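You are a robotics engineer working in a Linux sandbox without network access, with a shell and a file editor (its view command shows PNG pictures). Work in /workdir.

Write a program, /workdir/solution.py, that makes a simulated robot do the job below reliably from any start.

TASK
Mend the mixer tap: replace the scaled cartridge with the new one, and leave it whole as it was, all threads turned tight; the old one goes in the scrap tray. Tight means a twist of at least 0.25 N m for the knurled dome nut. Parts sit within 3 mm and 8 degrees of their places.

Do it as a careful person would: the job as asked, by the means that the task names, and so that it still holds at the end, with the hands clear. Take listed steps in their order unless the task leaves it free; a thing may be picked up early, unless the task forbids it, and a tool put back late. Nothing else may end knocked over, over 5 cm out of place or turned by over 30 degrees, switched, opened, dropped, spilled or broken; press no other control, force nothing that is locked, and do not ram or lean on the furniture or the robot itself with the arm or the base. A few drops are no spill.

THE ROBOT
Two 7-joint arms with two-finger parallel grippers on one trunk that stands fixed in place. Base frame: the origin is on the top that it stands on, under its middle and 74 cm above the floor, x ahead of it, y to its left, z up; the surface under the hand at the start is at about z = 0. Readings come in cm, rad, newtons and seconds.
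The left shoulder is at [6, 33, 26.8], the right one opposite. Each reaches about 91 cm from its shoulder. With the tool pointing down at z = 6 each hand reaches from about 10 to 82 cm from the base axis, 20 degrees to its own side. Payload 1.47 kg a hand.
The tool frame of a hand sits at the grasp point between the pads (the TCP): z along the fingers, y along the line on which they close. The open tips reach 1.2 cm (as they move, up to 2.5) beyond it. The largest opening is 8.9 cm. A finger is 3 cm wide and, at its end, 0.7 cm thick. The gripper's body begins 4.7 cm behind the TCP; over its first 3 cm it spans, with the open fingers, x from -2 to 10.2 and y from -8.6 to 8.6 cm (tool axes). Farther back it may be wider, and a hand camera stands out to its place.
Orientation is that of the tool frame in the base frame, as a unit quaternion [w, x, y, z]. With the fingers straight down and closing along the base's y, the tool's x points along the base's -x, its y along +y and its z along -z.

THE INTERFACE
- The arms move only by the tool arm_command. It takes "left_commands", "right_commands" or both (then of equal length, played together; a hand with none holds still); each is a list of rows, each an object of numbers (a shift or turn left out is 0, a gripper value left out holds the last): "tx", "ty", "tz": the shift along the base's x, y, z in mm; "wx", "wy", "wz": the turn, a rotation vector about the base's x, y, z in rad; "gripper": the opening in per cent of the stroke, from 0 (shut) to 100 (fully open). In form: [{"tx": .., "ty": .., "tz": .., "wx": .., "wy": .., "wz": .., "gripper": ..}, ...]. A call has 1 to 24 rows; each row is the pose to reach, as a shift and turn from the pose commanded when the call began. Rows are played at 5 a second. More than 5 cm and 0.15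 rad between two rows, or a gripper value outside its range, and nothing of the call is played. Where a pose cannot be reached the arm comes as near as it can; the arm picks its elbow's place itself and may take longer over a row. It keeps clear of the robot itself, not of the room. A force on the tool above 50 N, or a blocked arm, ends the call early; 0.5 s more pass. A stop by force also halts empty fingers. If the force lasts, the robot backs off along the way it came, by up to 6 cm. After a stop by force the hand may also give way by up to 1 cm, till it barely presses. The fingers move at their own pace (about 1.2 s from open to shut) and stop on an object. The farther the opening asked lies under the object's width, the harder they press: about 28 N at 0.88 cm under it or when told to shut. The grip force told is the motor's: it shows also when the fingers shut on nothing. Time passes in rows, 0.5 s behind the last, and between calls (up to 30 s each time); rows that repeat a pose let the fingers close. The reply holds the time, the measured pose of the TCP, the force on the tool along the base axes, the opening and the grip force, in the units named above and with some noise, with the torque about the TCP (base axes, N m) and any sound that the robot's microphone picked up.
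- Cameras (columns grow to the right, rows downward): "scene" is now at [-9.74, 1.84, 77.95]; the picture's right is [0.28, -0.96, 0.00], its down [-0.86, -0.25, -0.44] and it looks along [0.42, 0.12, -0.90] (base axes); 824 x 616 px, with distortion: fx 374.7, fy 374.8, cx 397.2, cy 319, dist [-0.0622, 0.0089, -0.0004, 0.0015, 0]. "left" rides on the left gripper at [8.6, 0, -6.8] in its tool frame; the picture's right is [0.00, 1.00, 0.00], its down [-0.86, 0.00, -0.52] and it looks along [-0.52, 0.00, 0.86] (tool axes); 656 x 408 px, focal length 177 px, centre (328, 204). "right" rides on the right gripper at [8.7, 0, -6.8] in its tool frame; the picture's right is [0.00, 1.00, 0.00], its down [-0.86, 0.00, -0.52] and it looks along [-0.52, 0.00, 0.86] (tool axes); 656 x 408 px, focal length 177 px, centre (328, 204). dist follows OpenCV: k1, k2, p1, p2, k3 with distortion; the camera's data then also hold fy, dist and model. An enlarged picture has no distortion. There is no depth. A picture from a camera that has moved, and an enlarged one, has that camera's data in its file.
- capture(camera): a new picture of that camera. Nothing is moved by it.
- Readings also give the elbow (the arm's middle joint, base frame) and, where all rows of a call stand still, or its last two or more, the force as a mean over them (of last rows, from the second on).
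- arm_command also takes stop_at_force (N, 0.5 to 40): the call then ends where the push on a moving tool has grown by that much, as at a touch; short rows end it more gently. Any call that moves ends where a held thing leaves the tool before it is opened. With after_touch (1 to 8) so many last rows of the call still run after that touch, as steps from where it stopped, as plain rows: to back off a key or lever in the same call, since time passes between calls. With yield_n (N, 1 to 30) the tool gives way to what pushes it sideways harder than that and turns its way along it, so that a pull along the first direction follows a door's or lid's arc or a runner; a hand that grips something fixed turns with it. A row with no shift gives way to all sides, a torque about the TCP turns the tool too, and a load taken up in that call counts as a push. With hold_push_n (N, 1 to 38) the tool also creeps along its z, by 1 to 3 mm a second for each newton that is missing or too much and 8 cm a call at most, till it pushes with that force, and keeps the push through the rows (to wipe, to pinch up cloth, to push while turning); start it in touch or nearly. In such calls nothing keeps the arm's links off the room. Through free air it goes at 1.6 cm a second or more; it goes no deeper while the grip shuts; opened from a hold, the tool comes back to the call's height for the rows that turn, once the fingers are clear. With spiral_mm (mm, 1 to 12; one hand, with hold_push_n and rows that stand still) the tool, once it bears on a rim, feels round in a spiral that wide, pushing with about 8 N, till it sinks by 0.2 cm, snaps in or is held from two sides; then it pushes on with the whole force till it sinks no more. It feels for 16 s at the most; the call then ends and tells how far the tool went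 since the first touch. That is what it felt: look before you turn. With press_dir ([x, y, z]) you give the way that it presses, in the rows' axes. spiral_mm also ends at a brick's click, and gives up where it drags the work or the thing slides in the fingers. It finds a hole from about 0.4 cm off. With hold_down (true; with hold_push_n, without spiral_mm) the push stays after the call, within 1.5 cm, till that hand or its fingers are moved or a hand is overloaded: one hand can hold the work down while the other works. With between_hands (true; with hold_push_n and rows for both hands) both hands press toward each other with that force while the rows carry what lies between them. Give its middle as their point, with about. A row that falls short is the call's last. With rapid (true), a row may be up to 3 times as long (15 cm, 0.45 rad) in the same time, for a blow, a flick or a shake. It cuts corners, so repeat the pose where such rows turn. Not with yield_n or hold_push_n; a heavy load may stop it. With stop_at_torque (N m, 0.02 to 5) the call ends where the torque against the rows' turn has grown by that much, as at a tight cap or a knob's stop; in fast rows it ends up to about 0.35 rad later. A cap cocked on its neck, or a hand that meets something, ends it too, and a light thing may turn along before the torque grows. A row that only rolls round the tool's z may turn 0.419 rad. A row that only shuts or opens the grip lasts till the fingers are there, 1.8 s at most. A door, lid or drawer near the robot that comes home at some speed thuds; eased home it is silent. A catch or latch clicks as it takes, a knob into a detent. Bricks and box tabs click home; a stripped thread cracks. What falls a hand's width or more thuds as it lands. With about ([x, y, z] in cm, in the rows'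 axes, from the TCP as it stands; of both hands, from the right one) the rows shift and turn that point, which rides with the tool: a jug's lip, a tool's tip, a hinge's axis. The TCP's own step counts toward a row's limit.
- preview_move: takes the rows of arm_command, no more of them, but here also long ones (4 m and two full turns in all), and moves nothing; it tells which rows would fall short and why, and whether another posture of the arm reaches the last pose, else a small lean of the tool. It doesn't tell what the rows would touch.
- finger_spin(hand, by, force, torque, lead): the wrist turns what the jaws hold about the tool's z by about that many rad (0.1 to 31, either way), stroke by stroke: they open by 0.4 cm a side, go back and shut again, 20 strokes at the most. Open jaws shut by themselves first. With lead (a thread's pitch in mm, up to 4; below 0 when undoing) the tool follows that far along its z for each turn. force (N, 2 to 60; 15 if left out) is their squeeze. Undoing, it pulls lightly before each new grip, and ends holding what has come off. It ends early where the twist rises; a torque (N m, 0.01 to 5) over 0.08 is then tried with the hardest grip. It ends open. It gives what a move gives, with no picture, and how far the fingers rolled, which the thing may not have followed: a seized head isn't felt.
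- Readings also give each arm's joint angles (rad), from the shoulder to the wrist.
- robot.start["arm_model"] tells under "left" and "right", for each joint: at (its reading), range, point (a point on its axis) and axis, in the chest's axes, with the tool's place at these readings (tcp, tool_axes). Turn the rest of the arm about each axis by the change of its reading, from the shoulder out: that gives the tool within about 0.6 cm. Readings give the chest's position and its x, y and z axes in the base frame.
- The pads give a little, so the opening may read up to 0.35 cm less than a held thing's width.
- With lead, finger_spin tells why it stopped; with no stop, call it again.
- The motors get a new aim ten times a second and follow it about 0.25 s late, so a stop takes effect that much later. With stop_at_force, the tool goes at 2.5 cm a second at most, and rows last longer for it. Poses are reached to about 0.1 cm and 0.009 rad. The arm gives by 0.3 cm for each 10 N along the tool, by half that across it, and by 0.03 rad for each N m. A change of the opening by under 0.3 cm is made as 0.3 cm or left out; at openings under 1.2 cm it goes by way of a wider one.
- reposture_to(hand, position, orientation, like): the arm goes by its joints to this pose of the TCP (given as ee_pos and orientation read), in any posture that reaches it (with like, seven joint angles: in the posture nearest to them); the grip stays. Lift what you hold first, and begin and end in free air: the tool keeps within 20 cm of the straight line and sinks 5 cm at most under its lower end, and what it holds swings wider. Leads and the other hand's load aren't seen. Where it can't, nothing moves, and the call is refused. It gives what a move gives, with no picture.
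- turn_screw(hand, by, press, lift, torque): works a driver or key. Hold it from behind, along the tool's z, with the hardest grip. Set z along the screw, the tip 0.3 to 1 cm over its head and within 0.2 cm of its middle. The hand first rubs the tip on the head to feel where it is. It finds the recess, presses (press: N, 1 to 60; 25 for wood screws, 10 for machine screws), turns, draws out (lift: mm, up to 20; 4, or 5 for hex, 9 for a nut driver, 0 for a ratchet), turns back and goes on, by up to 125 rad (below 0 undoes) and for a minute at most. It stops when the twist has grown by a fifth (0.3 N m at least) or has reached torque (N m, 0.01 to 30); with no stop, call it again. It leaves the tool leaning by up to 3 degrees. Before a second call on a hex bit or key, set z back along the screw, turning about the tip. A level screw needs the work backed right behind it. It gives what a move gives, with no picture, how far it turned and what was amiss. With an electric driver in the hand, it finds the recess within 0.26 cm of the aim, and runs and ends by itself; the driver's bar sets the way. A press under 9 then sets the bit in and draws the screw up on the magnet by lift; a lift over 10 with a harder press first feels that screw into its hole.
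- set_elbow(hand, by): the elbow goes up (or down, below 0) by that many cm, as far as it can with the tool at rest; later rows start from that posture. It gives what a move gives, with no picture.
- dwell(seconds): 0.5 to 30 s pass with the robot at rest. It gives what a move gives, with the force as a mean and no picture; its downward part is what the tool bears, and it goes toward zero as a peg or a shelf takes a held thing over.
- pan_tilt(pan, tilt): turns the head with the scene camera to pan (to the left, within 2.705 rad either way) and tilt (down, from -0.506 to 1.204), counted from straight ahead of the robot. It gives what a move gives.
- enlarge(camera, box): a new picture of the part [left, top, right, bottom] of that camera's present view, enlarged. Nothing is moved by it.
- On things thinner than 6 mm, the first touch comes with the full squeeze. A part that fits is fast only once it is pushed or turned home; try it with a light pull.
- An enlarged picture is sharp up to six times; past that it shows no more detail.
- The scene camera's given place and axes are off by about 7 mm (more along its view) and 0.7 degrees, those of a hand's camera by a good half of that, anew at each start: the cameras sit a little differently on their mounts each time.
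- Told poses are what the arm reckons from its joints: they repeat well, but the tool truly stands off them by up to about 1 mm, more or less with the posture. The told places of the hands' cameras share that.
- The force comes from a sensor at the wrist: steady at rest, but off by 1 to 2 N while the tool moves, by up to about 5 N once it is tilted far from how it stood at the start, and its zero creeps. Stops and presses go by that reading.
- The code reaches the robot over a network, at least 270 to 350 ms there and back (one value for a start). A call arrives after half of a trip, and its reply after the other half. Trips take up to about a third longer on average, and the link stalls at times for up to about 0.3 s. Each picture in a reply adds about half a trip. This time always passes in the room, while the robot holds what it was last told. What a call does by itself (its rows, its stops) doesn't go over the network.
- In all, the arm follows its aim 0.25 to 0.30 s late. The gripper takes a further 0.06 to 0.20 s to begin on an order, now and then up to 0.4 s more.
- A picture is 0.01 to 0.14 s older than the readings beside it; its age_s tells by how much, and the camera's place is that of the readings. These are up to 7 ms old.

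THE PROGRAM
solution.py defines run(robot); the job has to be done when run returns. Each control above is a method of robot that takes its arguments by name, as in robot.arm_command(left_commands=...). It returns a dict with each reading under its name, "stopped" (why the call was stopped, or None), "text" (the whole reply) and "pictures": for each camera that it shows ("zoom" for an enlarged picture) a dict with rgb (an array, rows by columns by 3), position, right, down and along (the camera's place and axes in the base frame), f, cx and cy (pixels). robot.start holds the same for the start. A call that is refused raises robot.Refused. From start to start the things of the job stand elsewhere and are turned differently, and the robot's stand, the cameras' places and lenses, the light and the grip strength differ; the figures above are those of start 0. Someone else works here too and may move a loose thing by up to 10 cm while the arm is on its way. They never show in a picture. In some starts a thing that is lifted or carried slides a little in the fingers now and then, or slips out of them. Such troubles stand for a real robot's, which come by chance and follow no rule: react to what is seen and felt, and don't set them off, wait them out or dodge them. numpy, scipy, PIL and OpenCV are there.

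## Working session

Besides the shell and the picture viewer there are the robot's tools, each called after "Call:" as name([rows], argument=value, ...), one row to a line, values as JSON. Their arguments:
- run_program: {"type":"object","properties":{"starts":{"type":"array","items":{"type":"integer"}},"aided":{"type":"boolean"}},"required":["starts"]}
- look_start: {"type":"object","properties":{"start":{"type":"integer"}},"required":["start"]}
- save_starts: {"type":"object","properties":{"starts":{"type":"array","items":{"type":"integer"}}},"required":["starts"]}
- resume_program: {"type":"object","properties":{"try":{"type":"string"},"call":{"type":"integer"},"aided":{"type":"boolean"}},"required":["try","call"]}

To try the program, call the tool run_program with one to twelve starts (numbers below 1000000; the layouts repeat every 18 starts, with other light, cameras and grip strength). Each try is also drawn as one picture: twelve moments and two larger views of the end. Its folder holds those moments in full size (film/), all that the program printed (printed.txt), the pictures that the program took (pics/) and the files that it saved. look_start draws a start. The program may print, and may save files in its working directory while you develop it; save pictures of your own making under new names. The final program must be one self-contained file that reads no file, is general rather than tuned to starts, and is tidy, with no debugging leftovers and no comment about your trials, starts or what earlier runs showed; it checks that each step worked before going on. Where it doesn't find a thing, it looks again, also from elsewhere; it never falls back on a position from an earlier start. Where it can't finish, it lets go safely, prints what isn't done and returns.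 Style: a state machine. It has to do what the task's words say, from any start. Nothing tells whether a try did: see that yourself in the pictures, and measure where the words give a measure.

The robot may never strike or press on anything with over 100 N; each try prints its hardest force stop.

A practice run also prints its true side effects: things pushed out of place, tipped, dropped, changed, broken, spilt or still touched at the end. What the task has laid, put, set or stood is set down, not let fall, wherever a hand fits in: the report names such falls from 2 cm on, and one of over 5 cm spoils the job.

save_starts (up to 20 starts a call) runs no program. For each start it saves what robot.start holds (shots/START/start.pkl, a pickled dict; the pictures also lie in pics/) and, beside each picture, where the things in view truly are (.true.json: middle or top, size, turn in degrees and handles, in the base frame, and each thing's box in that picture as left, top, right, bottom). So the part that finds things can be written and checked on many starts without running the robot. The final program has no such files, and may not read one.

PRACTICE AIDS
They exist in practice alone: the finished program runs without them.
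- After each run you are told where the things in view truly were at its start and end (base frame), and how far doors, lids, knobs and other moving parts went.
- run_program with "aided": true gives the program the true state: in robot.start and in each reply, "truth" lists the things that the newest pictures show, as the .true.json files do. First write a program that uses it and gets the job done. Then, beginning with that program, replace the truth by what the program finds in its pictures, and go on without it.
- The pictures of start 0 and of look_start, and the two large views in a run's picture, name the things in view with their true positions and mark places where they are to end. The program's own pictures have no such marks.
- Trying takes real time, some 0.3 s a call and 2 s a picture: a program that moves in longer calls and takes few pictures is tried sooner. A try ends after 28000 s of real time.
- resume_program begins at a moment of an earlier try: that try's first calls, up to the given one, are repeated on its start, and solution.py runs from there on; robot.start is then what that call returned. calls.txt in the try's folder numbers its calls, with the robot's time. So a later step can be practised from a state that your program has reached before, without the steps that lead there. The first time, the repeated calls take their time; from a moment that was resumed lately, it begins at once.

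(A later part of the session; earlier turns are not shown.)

```bash
cd /workdir; cat src/d_vision.py
```

```text
# ---------------------------------------------------------------- pictures

DIRECTIONS = 8


def ramp(values, zero, one):
    return np.clip((values - zero) / (one - zero), 0, 1)


def camera_pose(picture):
    pose = shift(*picture["position"])
    pose[:3, :3] = Rotation.from_matrix(np.c_[picture["right"], picture["down"], picture["along"]]).as_matrix()
    return pose


class View:
    """A picture with its camera."""

    def __init__(self, picture, correction=np.eye(4), told=None):
        self.rgb = picture["rgb"]
        self.told = camera_pose(picture) if told is None else told
        self.focal = np.array([picture["f"], picture.get("fy", picture["f"])], float)
        self.centre = np.array([picture["cx"], picture["cy"]]) - 0.5
        self.dist = np.array(picture.get("dist", np.zeros(5)), float)
        self.size = np.array(self.rgb.shape[1::-1])
        self.correct(correction)

    def correct(self, correction):
        """Moves the camera by what is known of the error of its mount."""
        self.camera = self.told @ correction
        self.eye = place_of(self.camera)

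    def project(self, points):
        local = (np.asarray(points, float) - self.eye) @ self.camera[:3, :3]
        flat = np.clip(local[..., :2] / np.maximum(local[..., 2:], 1e-3), -2.5, 2.5)
        square = flat[..., :1] ** 2 + flat[..., 1:] ** 2
        return self.centre + self.focal * flat * (1 + square * (self.dist[0] + square * self.dist[1]))

    def scale(self, point):
        """Pixels per cm at a point."""
        return self.focal[0] / max((point - self.eye) @ self.camera[:3, 2], 3.0)

    def shows(self, pixels, border=0):
        return ((pixels >= border) & (pixels <= self.size - 1 - border)).all(-1)

    def on_level(self, pixels, z):
        """Where the rays through some pixels meet a level plane."""
        seen = (np.asarray(pixels, float) - self.centre) / self.focal
        flat = seen
        for _ in range(5):
            square = (flat ** 2).sum(-1, keepdims=True)
            flat = seen / (1 + square * (self.dist[0] + square * self.dist[1]))
        rays = np.concatenate([flat, np.ones_like(flat[..., :1])], -1) @ self.camera[:3, :3].T
        return self.eye + rays * (z - self.eye[2]) / np.minimum(rays[..., 2:], -1e-3)

    def sample(self, image, pixels):
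        """Values of an image of this view's size at some pixels."""
        flat = np.asarray(pixels, np.float32).reshape(-1, 2)
        padded = np.r_[flat, np.zeros((-len(flat) % 512, 2), np.float32)].reshape(-1, 512, 2)
        values = cv2.remap(image, padded[..., 0], padded[..., 1], cv2.INTER_LINEAR, borderMode=cv2.BORDER_REPLICATE)
        return values.reshape((-1,) + image.shape[2:])[:len(flat)].reshape(np.shape(pixels)[:-1] + image.shape[2:])

    def normals(self, points, tangents):
        """The directions in the picture across some edges."""
        along = unit(self.project(points + 0.01 * tangents) - self.project(points))
        return along[:, ::-1] * [1, -1]

    @cached_property
    def colours(self):
        """How much each pixel has of each colour, with the green mat as the standard of light and tint."""
        red, green, blue = np.log(cv2.GaussianBlur(self.rgb, (0, 0), 0.8).astype(np.float32) + 6).transpose(2, 0, 1)
        leafy, warm = 2 * green - red - blue, red - blue
        mat = (leafy > 0.27) & (np.abs(warm) < 0.35)
        tint, level = (np.median(warm[mat]), np.median(green[mat])) if mat.mean() > 0.01 else (0.0, 4.6)
        warm, light = warm - tint, green - level
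        grassy = ramp(leafy, 0.16, 0.28) * ramp(np.abs(warm), 0.4, 0.25)
        ruddy = ramp(-leafy, 0.4, 0.7) * ramp(warm, 0.5, 0.8)
        navy = ramp(-warm, 0.08, 0.2) * ramp(-warm, 0.9, 0.7) * ramp(leafy, 0.25, 0.12) * ramp(light, 0.4, 0.1)
        ground = np.minimum(grassy + ruddy + navy, 1)
        return {"green": grassy, "red": ruddy, "navy": navy, "ground": ground, "bare": 1 - ground,
                "blue": ramp(-warm, 0.5, 0.8),
                "pale": ramp(np.abs(leafy), 0.22, 0.12) * ramp(np.abs(warm), 0.4, 0.25) * ramp(light, -0.3, 0.1),
                "dark": (1 - grassy) * ramp(light, 0.2, -0.2)}

    @cached_property
    def gradients(self):
        """The products of the picture's gradients, in units of a faint edge."""
        smooth = cv2.GaussianBlur(np.log(self.rgb.astype(np.float32) + 25), (0, 0), 1.0)
        across, down = cv2.Sobel(smooth, -1, 1, 0) / 8, cv2.Sobel(smooth, -1, 0, 1) / 8
        products = np.dstack([(across * across).sum(2), (across * down).sum(2), (down * down).sum(2)])
        return products / (0.02 + 2 * np.sqrt(np.median(products[..., 0] + products[..., 2]))) ** 2


def contrast(products, normals):
    """How clear an edge across some normals is, from 0 to 1."""
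    x, y = normals[..., 0], normals[..., 1]
    across = products[..., 0] * x * x + 2 * products[..., 1] * x * y + products[..., 2] * y * y
    along = products[..., 0] + products[..., 2] - across
    strength = np.maximum(np.sqrt(np.maximum(across, 0)) - 1.5 * np.sqrt(np.maximum(along, 0)), 0)
    return strength / (strength + 1)


def moved(pose, motion, frame):
    """A pose after a small shift and turn along the axes of a frame."""
    return frame @ shift(*motion[:3]) @ turn(*motion[3:]) @ inverse(frame) @ pose


class Trace:
    """The edges of a thing that a view should show, and what the picture has within some reach of them."""

    def __init__(self, view, shape, pose, hidden, reach):
        points, tangents = shape.edges(carry(inverse(pose), view.eye))
        placed = carry(pose, points)
        seen = view.shows(view.project(placed), 4) & ~hidden(view, placed)
        self.view, self.points = view, points[seen]
        self.pixels = view.project(placed[seen])
        self.normals = view.normals(placed[seen], tangents[seen] @ pose[:3, :3].T)
        self.scale = view.scale(carry(pose, shape.middle))
        self.noise = 2.0 + 0.03 * self.scale
        self.half = int(np.clip(np.ceil(2 * reach * self.scale), 6, 240))
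        self.ladder = 0.5 * np.arange(-self.half, self.half + 1)
        self.strength = np.zeros((0, len(self.ladder)))
        if seen.any():
            rungs = self.pixels[:, None] + self.ladder[:, None] * self.normals[:, None]
            self.strength = contrast(view.sample(view.gradients, rungs), self.normals[:, None])

    def offsets(self, pose):
        """How many pixels across themselves the edges move when the thing has another pose."""
        return ((self.view.project(carry(pose, self.points)) - self.pixels) * self.normals).sum(1)

    def agreement(self, offsets, slack):
        """The sum of the contrast met with each column of offsets."""
        width = max(1.0, 2 * slack * self.scale)
        near = ndimage.gaussian_filter1d(ndimage.maximum_filter1d(self.strength, 2 * int(width / 2) + 1), width / 2)
        rungs = np.clip(np.round(2 * offsets).astype(int) + self.half, 0, 2 * self.half)
        return np.take_along_axis(near, rungs, 1).sum(0)

    def nearest(self, offsets, slack):
        """The offsets and contrasts of the best edges near some offsets."""
        width = max(1.2, slack * self.scale)
        crests = np.where(self.strength >= ndimage.maximum_filter1d(self.strength, 3), self.strength, 0)
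        merit = crests * np.exp(-0.5 * ((self.ladder - offsets[:, None]) / width) ** 2)
        return self.ladder[merit.argmax(1)], merit.max(1)


class Fit:
    """The pose at which a shape's edges best match a view, and the share of them that is then met.

    The spread tells how far the first pose may be off, along and about the axes of a frame.
    """

    def __init__(self, shape, view, pose, spread, hidden, frame=None):
        frame = shift(*carry(pose, shape.middle)) if frame is None else frame
        spread = np.maximum(spread, 1e-4)
        prior, motion = np.diag(spread ** -2.0), np.zeros(6)
        draws = np.random.default_rng(0).normal(size=(6, 1500))
        reach = 2 * max(spread[:3].max(), spread[3:].max() * shape.radius, 0.05)
        while True:
            self.pose = moved(pose, motion, frame)
            trace = Trace(view, shape, self.pose, hidden, 1.5 * reach)
            self.count, self.support = len(trace.points), 0.0
            if self.count < 12:
                return
            if reach < 0.04:
                break
            rates = np.column_stack([trace.offsets(moved(pose, motion + step, frame)) / 1e-3
                                     for step in 1e-3 * np.eye(6)])
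            stiffness = rates.T @ rates / self.count / (trace.scale * reach / 2.5) ** 2
            steps = np.linalg.cholesky(np.linalg.inv(stiffness + prior)) @ draws
            merits = trace.agreement(rates @ steps, reach / 6) / self.count
            step = steps[:, np.argmax(merits - 0.002 * (((motion + steps.T) / spread) ** 2).sum(1))]
            for _ in range(2):
                targets, weights = trace.nearest(rates @ step, reach / 6)
                weighted = rates.T * (weights / trace.noise) ** 2
                step = np.linalg.solve(prior + weighted @ rates, weighted @ targets - prior @ motion)
            motion, reach = motion + step, reach / 2.5
        self.support = float(ramp(trace.nearest(np.zeros(self.count), 0.05)[1], 0.2, 0.5).mean())


def best_fit(shape, view, starts, spreads, hidden, merit, frame=None):
    """The best fit from some starts with the first spread, or with a wider one where that is clearly better."""
    best = max((Fit(shape, view, start, spreads[0], hidden, frame) for start in starts), key=merit)
    for spread in spreads[1:]:
        freer = Fit(shape, view, best.pose, spread, hidden, frame)
        if merit(freer) > merit(best) + 0.06:
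            best = freer
    return best


class Search:
    """Tries a shape at many places and turns in one view, by its colours and edges."""

    def __init__(self, view, shape, hidden):
        self.view, self.shape = view, shape
        columns, rows = np.meshgrid(*(np.arange(1.5, size, 4) for size in view.size))
        covered = hidden(view, view.on_level(np.c_[columns.ravel(), rows.ravel()], 1.5)).reshape(rows.shape)
        self.open = cv2.resize(1 - covered.astype(np.float32), tuple(view.size))
        self.open[[0, -1]] = self.open[:, [0, -1]] = 0
        self.colours = {colour: share * self.open for colour, share in view.colours.items()}
        angles = np.arange(DIRECTIONS) * np.pi / DIRECTIONS
        self.edges = np.float32([contrast(view.gradients, normal) for normal in np.c_[np.cos(angles), np.sin(angles)]])

    def guesses(self, rests, places, step, count):
        """The most likely poses on some places that lie a step apart, as (score, pose)."""
        view, shape = self.view, self.shape
        span, height = 0.5 * shape.radius, min(0.5 * shape.middle[2], 2.0)
        inside, outside = (view.sample(self.colours[shape.spots[0][0]], view.project(places[:, None] + probes))
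                           for probes in (grid(*[np.linspace(-span, span, 5)] * 2, [height]),
                                          circle(shape.radius + 1.5, height, 16)))
        votes = inside.mean(1) * (1 - outside.mean(1)) ** 4
        found = []
        while len(found) < count and votes.max(initial=0) > 0.03:
            distances = np.linalg.norm(places - places[votes.argmax()], axis=1)
            found.append(self.best_in(rests, places[distances < 0.6 * shape.radius + 1.0], step)[0])
            votes[distances < 0.6 * shape.radius + 0.5] = 0
        return found

    def best_in(self, rests, places, step):
        """The best (score, pose) on some close places for each way of lying, the best first."""
        centre = places.mean(0)
        scale = self.view.scale(centre + self.shape.middle * [0, 0, 1])
        width = 2 * int(np.clip(round(0.6 * step * scale), 1, 30)) + 1
        edges = np.array([cv2.dilate(each, np.ones((width, width), np.uint8)) * self.open for each in self.edges])
        found = []
        for rest in rests:
            pose, shifts = shift(*centre) @ rest, places - centre
            scores = self.outline(pose, shifts, edges) * self.tint(pose, shifts)
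            found.append((scores.max(), shift(*places[scores.argmax()]) @ rest))
        kinds = {}
        for score, pose in sorted(found, key=lambda guess: -guess[0]):
            kinds.setdefault(round(2 * tilt_of(pose)), (score, pose))
        return list(kinds.values())

    def mean(self, images, points, shifts, layers=0):
        """The mean of some images at some points, for each shift of them; it counts less where much is hidden."""
        columns, rows = np.clip(self.view.project(shifts[:, None] + points) + 0.5, 0, self.view.size - 1).astype(int).T
        return images[layers, rows, columns].sum(0) / np.maximum(self.open[rows, columns].sum(0), 0.6 * len(points))

    def outline(self, pose, shifts, edges):
        """How well some edge images agree with the shape at some shifts from a pose, from 0 to 1."""
        points, tangents = self.shape.edges(carry(inverse(pose), self.view.eye))
        if len(points) < 8:
            return np.zeros(len(shifts))
        chosen = np.linspace(0, len(points) - 1, min(len(points), 70)).astype(int)
        points = carry(pose, points[chosen])
        normals = self.view.normals(points, tangents[chosen] @ pose[:3, :3].T)
        layers = np.round(np.arctan2(normals[:, 1], normals[:, 0]) / np.pi * DIRECTIONS).astype(int) % DIRECTIONS
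        return self.mean(edges, points, shifts, layers[:, None])

    def tint(self, pose, shifts=np.zeros((1, 3))):
        """How well the colours agree with the shape at some shifts from a pose, from 0 to 1."""
        eye = carry(inverse(pose), self.view.eye)
        spots = [(colour, carry(pose, each)) for colour, each in self.shape.seen_spots(eye)]
        if not len(spots[0][1]):
            return np.zeros(len(shifts))
        if all(colour != "green" for colour, _ in spots):
            spots.append(("ground", self.around(pose)))
        shares = np.array([self.mean(self.colours[colour][None], each, shifts) for colour, each in spots if len(each)])
        return np.sqrt(shares.mean(0) * (0.2 + 0.8 * shares.min(0)))

    def around(self, pose):
        """Points on the ground that are seen just outside the shape."""
        pixels = self.view.project(carry(pose, self.shape.corners))
        outward = circle(1.0, count=14)[:, :2]
        rim = pixels[(pixels @ outward.T).argmax(0)] + 0.8 * self.view.scale(place_of(pose)) * outward
        return self.view.on_level(rim, 0.0)


class Mat:
    """A map of where the table's green mat has been seen."""

    CELL, LOW, HIGH = 0.5, np.array([-20.0, -95.0]), np.array([100.0, 95.0])

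    def __init__(self):
        xs, ys = (np.arange(low, high, self.CELL) for low, high in zip(self.LOW, self.HIGH))
        self.points = grid(xs, ys, [0]).reshape(len(xs), len(ys), 3)
        self.seen = np.zeros(self.points.shape[:2], bool)
        self.depth = np.zeros(self.seen.shape)
        bearings = np.radians(np.arange(-45, 46, 15))
        self.ahead = np.c_[np.cos(bearings), np.sin(bearings), 0 * bearings]
        self.limits = np.zeros(len(bearings))

    def add(self, view):
        pixels = view.project(self.points)
        green = (view.sample(view.colours["green"], pixels) > 0.9) & view.shows(pixels, 3)
        self.seen |= ndimage.binary_opening(green, iterations=4)
        labels, count = ndimage.label(self.seen)
        if count:
            table = labels == 1 + np.argmax(np.bincount(labels.ravel())[1:])
            self.limits = (self.points[table] @ self.ahead.T).max(0)
            hull = cv2.convexHull(np.argwhere(table)[:, ::-1].astype(np.int32))
            inside = cv2.fillConvexPoly(np.zeros(table.shape, np.uint8), hull, 1)
            self.depth = ndimage.distance_transform_edt(np.pad(inside, 1))[1:-1, 1:-1] * self.CELL

    def room_ahead(self, points):
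        """How far points lie before a wall that may stand at the mat's far edge, with what juts out from it."""
        return (self.limits - points @ self.ahead.T).min(1) - 3.5

    def margin(self, points):
        """How far points lie inside the mat's edge."""
        cells = np.clip(np.round((points[..., :2] - self.LOW) / self.CELL), 0, np.array(self.depth.shape) - 1).astype(int)
        return self.depth[cells[..., 0], cells[..., 1]]

    def places(self, step, centre=(0, 0), radius=np.inf):
        """Points on the mat, a step apart."""
        every = max(1, round(step / self.CELL))
        points = self.points[::every, ::every][self.depth[::every, ::every] > 0]
        return points[np.linalg.norm(points[:, :2] - np.asarray(centre)[:2], axis=1) < radius]
```

```bash
cd /workdir; cat src/b_arm.py src/f_eyes.py
```

```text
# ---------------------------------------------------------------- arms

STROKE = 8.9
ROLL_LIMIT = 2.75
ROWS_PER_CALL = 20


def tip_reach(opening):
    """How far the finger tips stand beyond the TCP: they swing forward as they shut."""
    return np.sqrt(5.47 ** 2 - (3.5 - (STROKE - opening) / 2) ** 2) - 3.0


def finger_balls(opening):
    """The two fingers with their links as balls (x, y, z, radius) in the tool frame."""
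    one = [(x * half, out, -back, radius)
           for half, out, back, radius in ((1.3, 0.2, 0.2, 0.22), (0.7, 0.35, 0.4, 0.4), (1.1, 0.4, 1.1, 0.45),
                                           (1.1, 0.4, 1.8, 0.45), (1.0, 0.6, 2.6, 0.65), (0.8, 0.9, 3.5, 0.9),
                                           (0.7, 1.2, 4.7, 1.1), (0.5, 2.6, 6.1, 1.5))
           for x in (-1, 0, 1)]
    one = np.array(one) + [0, opening / 2, tip_reach(opening), 0]
    return np.r_[one, one * [1, -1, 1, 1]]


CAMERA_BALL = np.array([8.7, 0, -6.9, 2.3])
PALM_BALLS = np.array([
    (0, -3.2, -7, 2.5), (0, 0, -7, 2.5), (0, 3.2, -7, 2.5), (0, -2.4, -11, 3.9), (0, 2.4, -11, 3.9),
    (0, -5.8, -14.5, 1.9), (0, 5.8, -14.5, 1.9), (0, 0, -15, 4.5), (0, 0, -20, 4.6), (0, 0, -25, 5.6),
    CAMERA_BALL, (6.7, 0, -9, 1.4), (4.8, 0, -11, 1.4), (-4.4, 0, -10.5, 3.0)])


def moved_balls(pose, balls):
    return np.c_[carry(pose, balls[:, :3]), balls[:, 3]]


def ball_gap(some, others):
    return (np.linalg.norm(some[:, None, :3] - others[:, :3], axis=2) - some[:, 3:] - others[:, 3]).min()


def hand_balls(opening):
    return np.r_[finger_balls(opening), PALM_BALLS]


def guard_balls(opening):
    """The hand on its way out along -z, with the further margins that the robot keeps between it and an arm."""
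    balls = np.r_[finger_balls(opening) + [0, 0, 0, 3.0], PALM_BALLS, [CAMERA_BALL + [0, 0, 0, 2.3]]]
    return np.vstack([balls - [0, 0, back, 0] for back in (0, 3, 6, 9)])


class Link:
    """Passes calls to the robot; keeps the newest readings, the sounds heard and the pictures that still hold."""

    def __init__(self, robot):
        self.robot, self.now = robot, robot.start
        self.pictures = dict(robot.start["pictures"])
        self.sounds = []

    def call(self, name, **arguments):
        try:
            reply = getattr(self.robot, name)(**arguments)
        except self.robot.Refused as refusal:
            raise Setback(f"{name} was refused: {refusal}") from refusal
        if name not in ("capture", "enlarge", "preview_move"):
            self.now, self.pictures = reply, {}
        self.sounds += [line for line in reply["text"].splitlines() if line.startswith("heard")]
        return reply

    def heard(self, sound):
        return any(sound in line for line in self.sounds)


class Arm:
    """One arm: its readings, its kinematics and its moves."""

    def __init__(self, link, side):
        self.link, self.side = link, side
        model = link.now["arm_model"][side]
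        chest = np.array(link.now["chest position"])
        self.rest = np.array(model["at"])
        self.limits = np.array(model["range"])
        self.axes = unit(np.array(model["axis"]))
        self.pivots = np.array(model["point"]) + chest
        self.rest_tool = self.pose
        self.shoulder = self.pivots[0]
        self.foot = np.c_[np.linspace(self.shoulder * [1, 1, 0], self.shoulder, 7), [6.6, 5.5, 5.3, 5.3, 5.5, 5.8, 5.8]]
        self.sense = np.sign(self.axes[0, 2])
        self.aim = self.pose
        self.held, self.hold = None, None

    def reading(self, name):
        return np.array(self.link.now[f"{self.side}_{name}"], float)

    @property
    def pose(self):
        pose = shift(*self.reading("ee_pos"))
        pose[:3, :3] = Rotation.from_quat(np.roll(self.reading("orientation"), -1)).as_matrix()
        return pose

    @property
    def opening(self):
        return float(self.reading("grip_width"))

    @property
    def joints(self):
        return self.reading("joint angles")

    @property
    def force(self):
        return self.reading("ft_force")

    @property
    def load_pose(self):
        """Where the held part is."""
        return self.pose @ inverse(self.hold.tool)

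    def polar(self, point):
        """Distance and bearing of a point from the arm's foot."""
        x, y = np.asarray(point)[:2] - self.shoulder[:2]
        return np.hypot(x, y), np.arctan2(y, x)

    def roll(self, tool):
        """The wrist's roll from its middle, where the camera faces away from the arm's foot."""
        return wrapped(yaw_of(tool) - self.polar(tool[:3, 3] - 25 * tool[:3, 2])[1])

    def forward(self, joints):
        """The tool's pose and each joint's axis and pivot at these joint angles."""
        chain, axes, pivots = np.eye(4), [], []
        for axis, pivot, angle in zip(self.axes, self.pivots, joints - self.rest):
            axes.append(chain[:3, :3] @ axis)
            pivots.append(carry(chain, pivot))
            chain = chain @ shift(*pivot) @ turn(*axis * angle) @ shift(*-pivot)
        return chain @ self.rest_tool, np.array(axes), np.array(pivots)

    def nearer(self, joints, tool, free=slice(7)):
        """The joint angles after the least motion of some joints toward a pose, and how far that was off before."""
        pose, axes, pivots = self.forward(joints)
        miss, step = np.r_[tool[:3, 3] - pose[:3, 3], 20 * rotvec_of(tool @ inverse(pose))], np.zeros(7)
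        rates = np.c_[np.cross(axes, pose[:3, 3] - pivots), 20 * axes][free]
        step[free] = rates @ np.linalg.solve(rates.T @ rates + 0.3 * np.eye(6), miss)
        return joints + step / max(1.0, np.abs(step).max() / 0.4), np.linalg.norm(miss)

    def course(self, poses):
        """The joint angles by which the robot will follow some poses: it lets the elbow drift aside."""
        joints = self.joints
        for pose in poses:
            for _ in range(2):
                joints, _ = self.nearer(joints, pose)
            yield joints

    def posture(self, tool, swivel=0.0):
        """The joint angles that reach a pose with the elbow on top, or swivelled aside; or None."""
        upper, fore, bend, kink = 29.77, 35.12, 0.177, 0.223
        wrist = tool[:3, 3] - 24.7 * tool[:3, 2]
        reach, bearing = self.polar(wrist)
        out, up = reach - 7.6, wrist[2] - self.shoulder[2]
        span = np.clip(np.hypot(out, up), 12.0, 64.0)
        lift = np.arctan2(out, up) - bend - np.arccos((upper ** 2 + span ** 2 - fore ** 2) / (2 * upper * span))
        elbow = np.pi + bend + kink - np.arccos((upper ** 2 + fore ** 2 - span ** 2) / (2 * upper * fore))
        joints = np.array([self.sense * bearing - swivel, lift, swivel, elbow, 0, np.pi - lift - elbow,
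                           -self.sense * self.roll(tool)])
        for _ in range(20):
            joints, miss = self.nearer(joints, tool, free=[0, 1, 3, 4, 5, 6])
            if miss < 0.1:
                inside = (joints > self.limits[:, 0] + 0.05) & (joints < self.limits[:, 1] - 0.05)
                return joints if inside.all() and abs(joints[6]) < ROLL_LIMIT and joints[3] > 0.7 else None
        return None

    def link_balls(self, joints):
        """The upper arm and the forearm as balls; their housings stand out sideways at the joints."""
        _, axes, pivots = self.forward(joints)
        upper = [pivots[1] + share * (pivots[2] - pivots[1]) + self.sense * inward * axes[1]
                 for share, inward in ((0, 0), (0, 7.5), (0.3, 7), (0.45, 2), (0.7, 0), (0.9, 0))]
        sleeve = pivots[4] - axes[4] * np.sign(axes[4] @ (pivots[4] - pivots[3])) * 20
        fore = [pivots[3] + share * (sleeve - pivots[3]) + self.sense * inward * axes[3]
                for share, inward in ((0, 1), (0, -6.5), (0.5, -6.5), (1, -6))] + list(np.linspace(sleeve, pivots[4], 4))
        centres = np.array(upper + fore + [pivots[5] + 5.5 * self.sense * axes[5]])
        return np.c_[centres, np.full(len(centres), 5.8)]

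    @lru_cache(maxsize=8)
    def balls_at(self, opening, *joints):
        hand = moved_balls(self.forward(np.array(joints))[0], hand_balls(opening))
        return np.r_[self.foot, self.link_balls(np.array(joints)), hand]

    def balls(self):
        """The whole arm with its hand as it stands."""
        return self.balls_at(self.opening, *self.joints)

    def load_balls(self):
        return moved_balls(inverse(self.hold.tool), SHAPES[self.held].balls) if self.held else np.zeros((0, 4))

    def end_balls(self, opening):
        """The hand and its load in the tool frame."""
        return np.r_[hand_balls(opening), self.load_balls()]

    def rows(self, poses, opening=None):
        rows, turned = [], np.zeros(3)
        for pose in poses:
            short = rotvec_of(pose @ inverse(self.aim))
            turned = min((short + laps * 2 * np.pi * unit(short) for laps in (0, -1, 1)),
                         key=lambda way: np.linalg.norm(way - turned))
            step = np.r_[10 * (pose[:3, 3] - self.aim[:3, 3]), turned]
            rows.append(dict(zip(("tx", "ty", "tz", "wx", "wy", "wz"), step.tolist())))
            if opening is not None:
                rows[-1]["gripper"] = float(np.clip(100 * opening / STROKE, 0, 100))
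        return {f"{self.side}_commands": rows}

    def can_follow(self, poses, opening=None):
        """Asks the robot whether it can go through these poses without meeting itself."""
        chosen = np.unique(np.linspace(0, len(poses) - 1, 24).round().astype(int))
        reply = self.link.call("preview_move", **self.rows([poses[i] for i in chosen], opening))
        return "fall short" not in reply["text"]

    def play(self, poses, opening=None, **options):
        """Plays poses as rows; tells why the arm stopped early, or None."""
        for first in range(0, len(poses), ROWS_PER_CALL):
            batch = poses[first:first + ROWS_PER_CALL]
            reply = self.link.call("arm_command", **self.rows(batch, opening), **options)
            stopped = reply["stopped"] or ("out of reach" if "out of reach" in reply["text"] else None)
            if stopped or "hold_push_n" in options:
                self.aim = self.pose
                return stopped
            self.aim = batch[-1]
        return None

    def line(self, goal, step=3.0, **options):
        """Moves the tool straight to a pose; tells why it stopped early, or None."""
        return self.play(straight(self.aim, goal, step), **options)

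    def grip(self, opening):
        self.play([self.aim], opening)

    def force_at_rest(self):
        self.play([self.aim] * 3)
        return self.force

    def settle(self, slack, joints=None):
        """Takes a posture, the usual one if none is given, in steps so small that the tool strays by less than the slack."""
        now, joints = self.joints, self.posture(self.aim) if joints is None else joints
        if joints is None or (np.abs(joints - now).max() < 0.08 and np.allclose(self.pose, self.aim, atol=0.08)):
            return
        count = int(np.sqrt(apart(self.forward((now + joints) / 2)[0], self.aim)[0] / slack)) + 1
        quaternion = np.roll(Rotation.from_matrix(self.aim[:3, :3]).as_quat(), 1)
        with suppress(Setback):
            for like in np.linspace(now, joints, count + 1)[1:] if count < 5 else []:
                self.link.call("reposture_to", hand=self.side, position=self.aim[:3, 3].tolist(),
                               orientation=quaternion.tolist(), like=like.tolist())
        if apart(self.pose, self.aim)[0] > 0.3:
            self.aim = self.pose


# ---------------------------------------------------------------- seeing

CAMERAS = ("scene", "left", "right")
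SEARCH_STEP = {"leaflet": 2.0, "whole": 1.0, "tray": 1.0}
MISTAKEN_TURNS = {"old": range(30, 180, 30), "new": range(30, 180, 30), "tray": [90]}
CREDIBLE, CERTAIN = 0.45, 0.7


class Sighting(NamedTuple):
    merit: float
    pose: np.ndarray


class Eyes:
    """Takes pictures and measures the things in them."""

    def __init__(self, link, room):
        self.link, self.room = link, room
        self.arms = {arm.side: arm for arm in room.arms}
        self.first = dict(link.pictures)
        self.mounts = {side: inverse(arm.pose) @ camera_pose(self.first[side]) for side, arm in self.arms.items()}
        self.corrections = dict.fromkeys(CAMERAS, np.eye(4))
        self.calibrated = set()

    def wide(self, camera):
        if camera not in self.link.pictures:
            self.link.pictures[camera] = self.link.call("capture", camera=camera)["pictures"][camera]
        return View(self.link.pictures[camera], self.corrections[camera])

    def foreseen(self, side, tool):
        """The geometry of a hand camera's view with the tool at a pose."""
        return View(self.first[side], self.corrections[side], tool @ self.mounts[side])

    def close_up(self, camera, points, margin):
        """An enlarged view of some points with a margin round them."""
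        view = self.wide(camera) if camera == "scene" else self.foreseen(camera, self.arms[camera].pose)
        pixels = np.clip(view.project(points), 0, view.size)
        spans = np.ptp(pixels, axis=0) / 2 + margin * view.scale(points.mean(0))
        half = view.size * np.clip((spans / view.size).max(), 1 / 12, 0.5)
        if half[0] > 0.4 * view.size[0]:
            return self.wide(camera)
        centre = np.clip((pixels.max(0) + pixels.min(0)) / 2, half, view.size - half)
        reply = self.link.call("enlarge", camera=camera, box=np.r_[centre - half, centre + half].tolist())
        return View(reply["pictures"]["zoom"], self.corrections[camera])

    def examine(self, name, camera, guess):
        """What a close-up shows of a thing near a guess."""
        view = self.close_up(camera, carry(guess, SHAPES[name].corners), 2.0)
        sight = self.on_the_tap if name in PARTS and self.room.over_tap(guess) else self.on_the_table
        merit, pose = sight(name, view, guess)
        alike = [pose @ turn(z=angle) for angle in ALIKE_TURNS.get(name, [0])]
        return Sighting(merit, min(alike, key=lambda each: apart(each, guess)[1]))

    def on_the_table(self, name, view, guess):
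        shape, step, hidden = SHAPES[name], SEARCH_STEP.get(name, 0.5), self.room.hider(name)
        search = Search(view, shape, hidden)

        def merit(fit):
            return fit.support * search.tint(fit.pose)[0]

        offsets = step * np.arange(-4, 5)
        places = self.room.ground(carry(guess, shape.middle) + grid(offsets, offsets, [0]), name)
        starts = [pose for _, pose in search.best_in(RESTS[name], places, step)]
        level = (0.8 * step, 0.8 * step, 0.2 if name in ("whole", "leaflet") else 0.06, 0.01, 0.01, 0.1)
        fit = best_fit(shape, view, starts, [level], hidden, lambda each: merit(each) * each.count ** 0.25)
        starts = [fit.pose @ turn(z=np.radians(angle)) for angle in (0, *MISTAKEN_TURNS.get(name, ()))]
        fit = best_fit(shape, view, starts, [level] + [(0.4, 0.4, 0.3, 0.15, 0.15, 0.1)] * (name in PARTS), hidden, merit)
        return Sighting(merit(fit), fit.pose)

    def on_the_tap(self, name, view, guess):
        def merit(fit):
            return fit.support ** 2 * min(1.0, fit.count / 50)

        slack = 0.02 if view.scale(place_of(guess)) > 20 else 0.5
        turns = {"lever": (0, -25, 25), "nut": [0]}.get(name, (0, 45, 90, 135))
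        starts = [self.room.seat(name) @ standing(0, 0, height, np.radians(angle))
                  for height in np.arange(0, 3.1, 0.75) for angle in turns]
        spreads = [(slack, slack, 0.35, 0, 0, 0.15), (0.2, 0.2, 0.2, 0.05, 0.05, 0.1), (0.4, 0.4, 0.4, 0.2, 0.2, 0.1)]
        fit = best_fit(SHAPES[name], view, starts, spreads, self.room.hider(name), merit)
        return Sighting(merit(fit), fit.pose)

    def seek(self, name, near, duds):
        """The best sighting of a thing in the present views of all cameras, but not at some poses that were duds.

        Near is where the thing was last, or None.
        """
        def new(pose, others):
            return all(np.linalg.norm(np.ptp([carry(each, SHAPES[name].middle) for each in (pose, other)], axis=0)) > 3
                       for other in others)

        step, guesses = SEARCH_STEP.get(name, 0.5), []
        places = self.room.ground(self.room.mat.places(step), name)
        places = places[np.all([np.linalg.norm(places - arm.foot[0, :3], axis=1) > 8 for arm in self.room.arms], axis=0)]
        if name in PARTS and near is not None and self.room.over_tap(near, 8):
            guesses += [(-2.0, (side, self.room.seat(name))) for side in self.calibrated]
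        for camera in CAMERAS:
            search = Search(self.wide(camera), SHAPES[name], self.room.hider(name))
            trust = 0.1 * (camera in self.calibrated) - 0.05 * (camera == "scene")
            guesses += [(-score - trust, (camera, pose))
                        for score, pose in search.guesses(RESTS[name], places, step, 5) if score > 0.25]
        best, examined = Sighting(0.0, np.eye(4)), {camera: list(duds) for camera in CAMERAS}
        for camera, pose in itertools.islice((each for each in cheapest(guesses) if new(each[1], examined[each[0]])), 4):
            best = max(best, self.examine(name, camera, pose), key=lambda sighting: sighting.merit)
            examined[camera].append(pose)
            if best.merit > CERTAIN:
                break
        return best

    def has_sight_of(self, arm, name):
        """Whether nothing stands between a hand's camera and a thing."""
        points = carry(self.room.poses[name], SHAPES[name].points)
        return self.room.hider(name)(self.foreseen(arm.side, arm.pose), points).mean() < 0.4

    def shows_mat(self, side, points):
        """Whether a hand's camera sees the mat at those of some points that it can see."""
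        view = self.wide(side)
        pixels = view.project(points)
        seen = view.shows(pixels) & ~self.room.hider()(view, points)
        return (view.sample(view.colours["green"], pixels)[seen] < 0.5).sum() < 0.12 * len(points)

    def measure_load(self, arm):
        """Measures how a part lies between the fingers; tells whether that could be seen."""
        name = arm.held
        view = self.close_up(arm.side, carry(arm.load_pose, SHAPES[name].corners), 1.5)
        tool = view.told @ inverse(self.mounts[arm.side])
        twist = 0.03 if name == "lever" else 0.0
        spreads = [(0.04, 0.02, 0.3, 0, 0.005, twist), (0.25, 0.04, 0.25, 0.01, 0.08, twist),
                   (0.5, 0.04, 0.5, 0.02, 0.25, twist)]
        fit = best_fit(SHAPES[name], view, [tool @ inverse(arm.hold.tool)], spreads, self.room.hider(name),
                       lambda fit: fit.support, tool @ shift(z=1.3))
        if fit.support > CREDIBLE:
            arm.hold = arm.hold._replace(tool=inverse(fit.pose) @ tool)
        return fit.support > CREDIBLE

    def calibrate(self, side, shape, shots):
        """Finds the error of a camera's mount from some (view, hider) of the tap, and gives the tap's pose."""
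        first = standing(*self.room.poses["tap"][:2, 3], 0, yaw_of(self.room.poses["tap"]))
        poses = [Fit(shape, view, first, (1.0, 1.0, 0.5, 0.01, 0.01, 0.04), hidden).pose for view, hidden in shots]
        errors, spread = np.zeros(10), np.array([0.4, 0.4, 0.4, 0.01, 0.01, 0.01, 2.0, 2.0, 0.03, 0.1])

        def misses(trial):
            for trace in traces:
                trace.view.correct(shift(*trial[:3]) @ turn(*trial[3:6]))
            return np.concatenate([(trace.offsets(first @ standing(*trial[6:])) - targets) * weights * 4 / trace.noise
                                   for trace, (targets, weights) in zip(traces, matches)] + [trial / spread])

        for slack in (0.1, 0.08, 0.04):
            traces = [Trace(view, shape, pose, hidden, 4 * slack) for (view, hidden), pose in zip(shots, poses)]
            matches = [trace.nearest(np.zeros(len(trace.points)), slack) for trace in traces]
            errors = least_squares(misses, errors, x_scale=spread, loss="soft_l1").x
            misses(errors)
            poses = [first @ standing(*errors[6:])] * len(shots)
        if ramp(np.concatenate([weights for _, weights in matches]), 0.2, 0.5).mean() < 0.55:
            raise Setback("the views of the tap do not agree")
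        self.corrections[side] = shift(*errors[:3]) @ turn(*errors[3:6])
        self.calibrated.add(side)
        return poses[0]
```

```bash
cd /workdir; cat src/e_plan.py
```

```text
# ---------------------------------------------------------------- grips

HOVER = 4.5
SPARE_OPENING = 1.8
MOST_LEAN = 1.15


class Grip(NamedTuple):
    """A way to hold a part: the tool's pose in its frame. A square grip is the one for fitting it to the tap."""

    tool: np.ndarray
    width: float
    cost: float = 0.0
    square: bool = False


def grips_at(centre, width, costs, fits=False, frame=np.eye(4)):
    """Grips from all sides on a place of a part; costs are by the turn of the closing line, in degrees."""
    grips = []
    for (yaw, cost), pitch in itertools.product(costs.items(), np.arange(-180, 180, 7.5)):
        towards = shift(*centre) @ frame @ turn(z=np.radians(yaw)) @ DOWN @ turn(y=np.radians(pitch))
        for aside, depth, extra in ((0, 1.0, 0), (0, 0.55, 0.7), (-0.8, 0.55, 1.5), (0.8, 0.55, 1.5)):
            grips.append(Grip(towards @ shift(x=aside, z=depth - tip_reach(width)), width, cost + extra,
                              fits and pitch == 0 and extra == 0))
    return grips


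def cartridge_grips():
    return (grips_at((0, 0, 5.5), 1.0, {90: 0, -90: 0, 0: 0.6, 180: 0.6}, fits=True)
            + grips_at((0, 0, 1.5), 3.5, dict.fromkeys(range(0, 360, 30), 3.0)))


GRIPS = {"lever": grips_at((0, 0, 1.35), 3.8, {side + yaw: 0.05 * abs(yaw) for side in (-90, 90)
                                              for yaw in range(-30, 31, 15)}, fits=True)
         + grips_at((0, -3.9, 2.6), 2.1, {90: 4.0, -90: 4.0})
         + grips_at((0, -3.9, 2.6), 0.65, {90: 4.0, -90: 4.0}, frame=turn(y=np.pi / 2)),
         "nut": grips_at((0, 0, 1.35), 5.25, dict.fromkeys(range(0, 360, 15), 0.0), fits=True),
         "old": cartridge_grips()}
GRIPS["new"] = GRIPS["old"]


def lean_of(tool):
    return np.arccos(np.clip(-tool[..., 2, 2], -1.0, 1.0))


def clears_ground(tools, width, level=0.0):
    """Whether the hand stays off the ground at some poses, both open and shut on a width."""
    balls = np.r_[finger_balls(width), finger_balls(width + SPARE_OPENING), PALM_BALLS + [0, 0, 0, 0.5]]
    return (tools[..., 2, :3] @ balls[:, :3].T + tools[..., 2, 3:] - balls[:, 3]).min(-1) > level + 0.2


def fits_round(name, grip):
    """Whether the hand can come to a grip and shut with nothing but its pads touching the part."""
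    coming = [moved_balls(shift(z=-back), hand_balls(grip.width + SPARE_OPENING)) for back in (0, 1.2, 2.4, 3.6)]
    balls = moved_balls(grip.tool, np.vstack(coming + [finger_balls(grip.width + 0.4)]))
    return SHAPES[name].gap(balls[:, :3], balls[:, 3]) > 0


def stance(name, grip):
    """The most upright pose in which a part can be set on the ground with a grip, or None."""
    axis, angle = unit(np.cross(grip.tool[:3, 2], [0, 0, -1.0])), lean_of(grip.tool)
    for tilt in np.arange(max(0.0, angle - MOST_LEAN), angle + 0.05, 0.05):
        pose = SHAPES[name].grounded(turn(*axis * tilt))
        if clears_ground(pose @ grip.tool, grip.width):
            return pose
    return None


def level_stance(name, pose):
    """The pose on the ground, upright or lying, that is nearest to a pose."""
    axis = unit(np.cross(pose[:3, 2], [0, 0, 1.0]))
    return SHAPES[name].grounded(turn(*axis * wrapped(tilt_of(pose), np.pi / 2)) @ pose)


# ---------------------------------------------------------------- the room

class Misfit(NamedTuple):
    aside: float
    up: float
    tilt: float
    yaw: float

    def within(self, up):
        return self.aside < 0.28 and self.up < up and self.tilt < 0.07 + 0.1 * up and abs(self.yaw) < 0.11


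class Room:
    """What is known of the table and of the things on it, and where a hand may go."""

    def __init__(self, arms):
        self.arms, self.mat, self.poses, self.last_seen = arms, Mat(), {}, {}

    def set_tap(self, pose):
        """Notes the pose of the tap while it is still whole."""
        self.poses["tap"] = pose
        self.poses.update({name: self.seat(name) for name in ("old", "nut", "lever")})

    def other(self, arm):
        return next(each for each in self.arms if each is not arm)

    def seat(self, name):
        return self.poses["tap"] @ shift(z=SEAT_HEIGHT[name])

    def over_tap(self, pose, aside=2):
        return "tap" in self.poses and pose[2, 3] > 7 and np.hypot(*(pose - self.poses["tap"])[:2, 3]) < aside

    def on_tap(self, name):
        return self.over_tap(self.poses[name])

    def misfit(self, name):
        """How far a part on the tap is from its seat: aside, up, tilted and turned."""
        pose = inverse(self.seat(name)) @ self.poses[name]
        return Misfit(np.hypot(*pose[:2, 3]), pose[2, 3], tilt_of(pose), wrapped(yaw_of(pose), PERIOD[name]))

    def in_tray(self, name):
        middle = carry(inverse(self.poses["tray"]) @ self.poses[name], SHAPES[name].middle)
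        return bool((np.abs(middle) < [5.5, 4.5, 4.5]).all())

    def ground(self, places, name):
        """Some places where a thing may lie: for a part they are raised on the tap's plate and in the tray."""
        places = np.array(places, float) * [1, 1, 0]
        for base, half, level in (("tap", (7, 6), PLATE_TOP), ("tray", (6, 5), TRAY_FLOOR)):
            if name in PARTS and base in self.poses:
                places[(np.abs(carry(inverse(self.poses[base]), places)[:, :2]) < half).all(1), 2] = level
        return places

    def hider(self, *skip, without=None):
        """A test of which points the robot (without one arm) and the things (but some) hide from a view."""
        poses = {**self.poses, **{arm.held: arm.load_pose for arm in self.arms if arm.held}}
        things = [(SHAPES[name], inverse(pose), -1.5 if name == "leaflet" else 0.0)
                  for name, pose in poses.items() if name not in skip]
        robot = np.vstack([arm.foot if arm is without else arm.balls() for arm in self.arms])

        def hidden(view, points):
            balls = robot[np.linalg.norm(robot[:, :3] - view.eye, axis=1) > robot[:, 3] + 1.5]
            rays, centres = points - view.eye, balls[:, :3] - view.eye
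            lengths = np.linalg.norm(rays, axis=1, keepdims=True)
            ahead = rays @ centres.T / lengths
            misses = (centres ** 2).sum(1) - ahead ** 2 + (ahead - np.clip(ahead, 0, lengths)) ** 2
            covers = [(misses < balls[:, 3] ** 2).any(1)] + [solid.entry(view.eye, points) < 1 for solid in CAMERA_MAST]
            covers += [shape.hides(carry(into, view.eye), carry(into, points), depth) for shape, into, depth in things]
            return np.any(covers, axis=0)

        return hidden

    def gap(self, balls, skip=()):
        """The least distance of some balls from the things, and from the wall behind the table."""
        points, radii = balls[:, :3], balls[:, 3]
        gaps = [SHAPES[name].gap(carry(inverse(pose), points), radii)
                for name, pose in self.poses.items() if name not in skip]
        return min(gaps + [(self.mat.room_ahead(points) - radii).min()])

    def link_gap(self, arm, joints):
        return self.gap(arm.link_balls(joints))

    def robot_gap(self, arm, balls, guarded=None):
        """The least distance of some balls at the end of one arm from the mast and, if need be larger, from the arms."""
        arms = np.vstack([each.foot if each is arm else each.balls() for each in self.arms])
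        gaps = [(solid.distance(balls[:, :3]) - balls[:, 3]).min() for solid in CAMERA_MAST]
        return min(*gaps, ball_gap(balls if guarded is None else guarded, arms))

    def strain(self, arm, tool, opening, skip=()):
        """How awkward a pose of the hand is, from 0 up; None where it is out of reach or touches something."""
        fingers, palm = moved_balls(tool, finger_balls(opening)), moved_balls(tool, PALM_BALLS)
        gap = min(self.gap(fingers, skip), self.gap(palm) - 0.5)
        own = self.robot_gap(arm, np.r_[fingers, palm], moved_balls(tool, guard_balls(opening)))
        if gap < 0.2 or own < -0.8:
            return None
        joints = arm.posture(tool)
        if joints is None or (links := self.link_gap(arm, joints)) < 0.5:
            return None
        elbow, wrist, roll = joints[3], joints[5], abs(joints[6])
        excess = np.array([2.5 - gap, 5 - own, 4 - links, elbow - 2.9, 1.35 - elbow, 0.3 - wrist, roll, roll - 2.0])
        return np.maximum(excess, 0) @ [1, 0.5, 0.5, 8, 4, 4, 0.15, 3]

    def stage(self, arm, poses):
        """The first of some poses, as far as an arm may follow them before its elbow has to be put back on top."""
        for count, joints in enumerate(arm.course(poses)):
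            if abs(joints[2]) > max(0.08, self.link_gap(arm, joints) / 8):
                return poses[:max(1, count)]
        return poses

    def links_pass(self, arm, poses):
        """Whether an arm's links stay off the things and the wall on a way, with the elbow on top."""
        least = min(0.5, self.link_gap(arm, arm.joints) - 0.5)
        return all(self.link_gap(arm, joints) > least for joints in map(arm.posture, poses[::2]) if joints is not None)

    def path(self, arm, goal, opening):
        """The poses up and round the arm's foot to over a goal, as low as is clear, and those down to it; or None."""
        start, polars = arm.aim, []
        for tool, near in ((start, -arm.sense * arm.joints[6]), (goal, 0.0)):
            reach, bearing = arm.polar(tool[:3, 3])
            roll = near + wrapped(yaw_of(tool) - bearing - near)
            polars.append((np.array([reach, bearing, roll]), inverse(standing(*tool[:3, 3], yaw_of(tool))) @ tool))
        (first, first_lean), (last, last_lean) = polars
        length = np.hypot(last[0] - first[0], (last[1] - first[1]) * max(first[0], last[0]))
        angle = abs(last[1:].sum() - first[1:].sum()) + apart(first_lean, last_lean)[1]
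        level = []
        for share in np.linspace(0, 1, 2 + int(max(length / 3.0, abs(goal - start)[2, 3] / 3.0, angle / 0.13))):
            reach, bearing, roll = first + share * (last - first)
            x, y = arm.shoulder[:2] + reach * np.array([np.cos(bearing), np.sin(bearing)])
            level.append(standing(x, y, 0, bearing + roll) @ blend(first_lean, last_lean, share))

        def swept(poses, balls=arm.end_balls(opening)):
            return np.vstack([moved_balls(pose, balls) for pose in poses])

        ends, sweep = swept([start, goal]), swept(level)
        at_ends = min(0.5, self.gap(ends) - 0.05)
        wanted = min(2.0, max(at_ends, 0.3 * length), self.gap(ends + [0, 0, 50, 0]) - 0.05)
        lowest = (8.0 if length > 4 else 3.0) - (sweep[:, 2] - sweep[:, 3]).min()
        slope = np.linspace(start[2, 3], goal[2, 3], len(level))
        for guard in (np.r_[guard_balls(opening), arm.load_balls()], arm.end_balls(opening)):
            own_at_ends = min(0.0, self.robot_gap(arm, ends, swept([start, goal], guard)) - 0.05)
            for height in np.arange(max(min(slope.max(), 24.0), lowest), 47.0, 1.5):
                across = [shift(z=max(height, z)) @ pose for z, pose in zip(slope, level)]
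                sweep = swept(across)
                if self.gap(sweep) > wanted and self.robot_gap(arm, sweep, swept(across, guard)) > own_at_ends:
                    up, down = straight(start, across[0]), straight(across[-1], goal)
                    clear = self.gap(swept(up + down)) >= at_ends and self.links_pass(arm, up + across + down)
                    return (up + across[1:], down) if clear else None
        return None

    def retreats(self, arm, places):
        """High poses of a hand with their postures, those first at which the arm is far from the air over some places."""
        def crowding(joints):
            balls = arm.balls_at(STROKE, *joints)[len(arm.foot):]
            balls = balls[balls[:, 3] > 3]
            gaps = np.linalg.norm(balls[:, None, :2] - np.array(places)[:, :2], axis=2) - balls[:, 3:]
            return np.exp(-gaps / 6).max(1).sum() + 0.05 * abs(joints[2]) + 10 * (self.gap(balls) < 3)

        options = []
        for reach, bearing in itertools.product((26, 36), np.radians(np.arange(-120, 121, 15))):
            tool = standing(*arm.shoulder[:2], 38, bearing) @ shift(x=reach) @ DOWN
            strain = self.strain(arm, tool, STROKE)
            if strain is not None:
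                postures = (arm.posture(tool, swivel) for swivel in (0, -0.6, 0.6, -1.2, 1.2))
                joints = min((each for each in postures if each is not None), key=crowding)
                outside = self.mat.margin(place_of(tool)) == 0
                options.append((strain + 10 * crowding(joints) + 2 * outside + 0.02 * apart(tool, arm.aim)[0], (tool, joints)))
        return cheapest(options)

    def free_spots(self, arm, name):
        """Places on the bare mat where an arm can stand a part and take it up again, roomy and near the tap first."""
        tap = place_of(self.poses["tap"])
        places, options, spots = self.mat.places(2.0, tap, 50), [], []
        for place, margin in zip(places, self.mat.margin(places)):
            reach = arm.polar(place)[0]
            if place[0] > 10 and 24 < reach < 60:
                column = np.array([[*place[:2], 2, 3.0], [*place[:2], 9, 4.5], [*place[:2], 16, 6.0]])
                own = self.robot_gap(arm, np.r_[column, [[*place[:2], 34, 8.0]]])
                gap = min(self.gap(column, [name]), own - 2, margin - 5)
                cost = 0.1 * np.linalg.norm(place - tap) + 0.6 * max(0, 6 - gap) + 0.2 * max(0, 30 - reach)
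                options.append((cost if gap > 0 else None, place))
        for place in cheapest(options):
            if all(np.linalg.norm(place - spot) > 3.5 for spot in spots):
                spots.append(place)
        return spots

    def tray_spots(self):
        return carry(self.poses["tray"], sorted(grid((0, -1.7, 1.7, -3.4, 3.4), (0, -2.4, 2.4), [TRAY_FLOOR]).tolist(),
                                                key=lambda spot: np.hypot(*spot[:2])))

    def placings(self, arm, name, grip, pose, spots, room):
        """The ways to set a part down on some spots in a stance, with some room round it, as (strain, pose)."""
        hand_yaw = yaw_of(pose @ grip.tool)
        for spot in spots:
            bearing = arm.polar(spot)[1]
            options = []
            for roll in np.radians([0, 30, -30, 60, -60, 90, -90, 120, -120, 145, -145]):
                placed = standing(*spot, bearing + roll - hand_yaw) @ pose
                outline = moved_balls(placed, SHAPES[name].balls)
                outline[:, 2] = np.maximum(outline[:, 2], 1.5)
                if min(self.gap(outline, [name]), self.robot_gap(arm, outline)) > room:
                    strain = self.strain(arm, placed @ grip.tool, grip.width + SPARE_OPENING, [name])
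                    if strain is not None and arm.posture(shift(z=6) @ placed @ grip.tool) is not None:
                        options.append((strain, placed))
                if len(options) == 3:
                    break
            yield from sorted(options, key=lambda option: option[0])

    def seatings(self, arm, name, grip):
        """The ways to fit a part to the tap with a grip, as (strain, pose)."""
        seats = [self.seat(name) @ turn(z=angle) for angle in ALIKE_TURNS[name]]
        for seat in sorted(seats, key=lambda seat: abs(arm.roll(seat @ grip.tool))):
            strain = self.strain(arm, seat @ grip.tool, grip.width + SPARE_OPENING, PARTS)
            if strain is not None:
                yield strain, seat

    def grips(self, arm, name, rate):
        """The grips by which an arm can take a part, the best first; rate(grip) is a further cost, or None."""
        pose, grips = self.poses[name], GRIPS[name]
        tools, widths = pose @ np.array([grip.tool for grip in grips]), np.array([grip.width for grip in grips])
        usable = (lean_of(tools) < MOST_LEAN) & (np.abs(tools[:, 2, 1]) < 0.3 + np.sin(tilt_of(pose)) * self.on_tap(name))
        for width in np.unique(widths):
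            usable[widths == width] &= clears_ground(tools[widths == width], width)

        def access(grip):
            tool = pose @ grip.tool
            if not fits_round(name, grip) or arm.posture(tool @ shift(z=-HOVER)) is None:
                return None
            return self.strain(arm, tool, grip.width + SPARE_OPENING, [name])

        return cheapest_by_stages(((grips[i].cost + 3 * lean_of(tools[i]) + 2 * abs(tools[i, 2, 1]), grips[i])
                                   for i in np.flatnonzero(usable)), rate, access)
```

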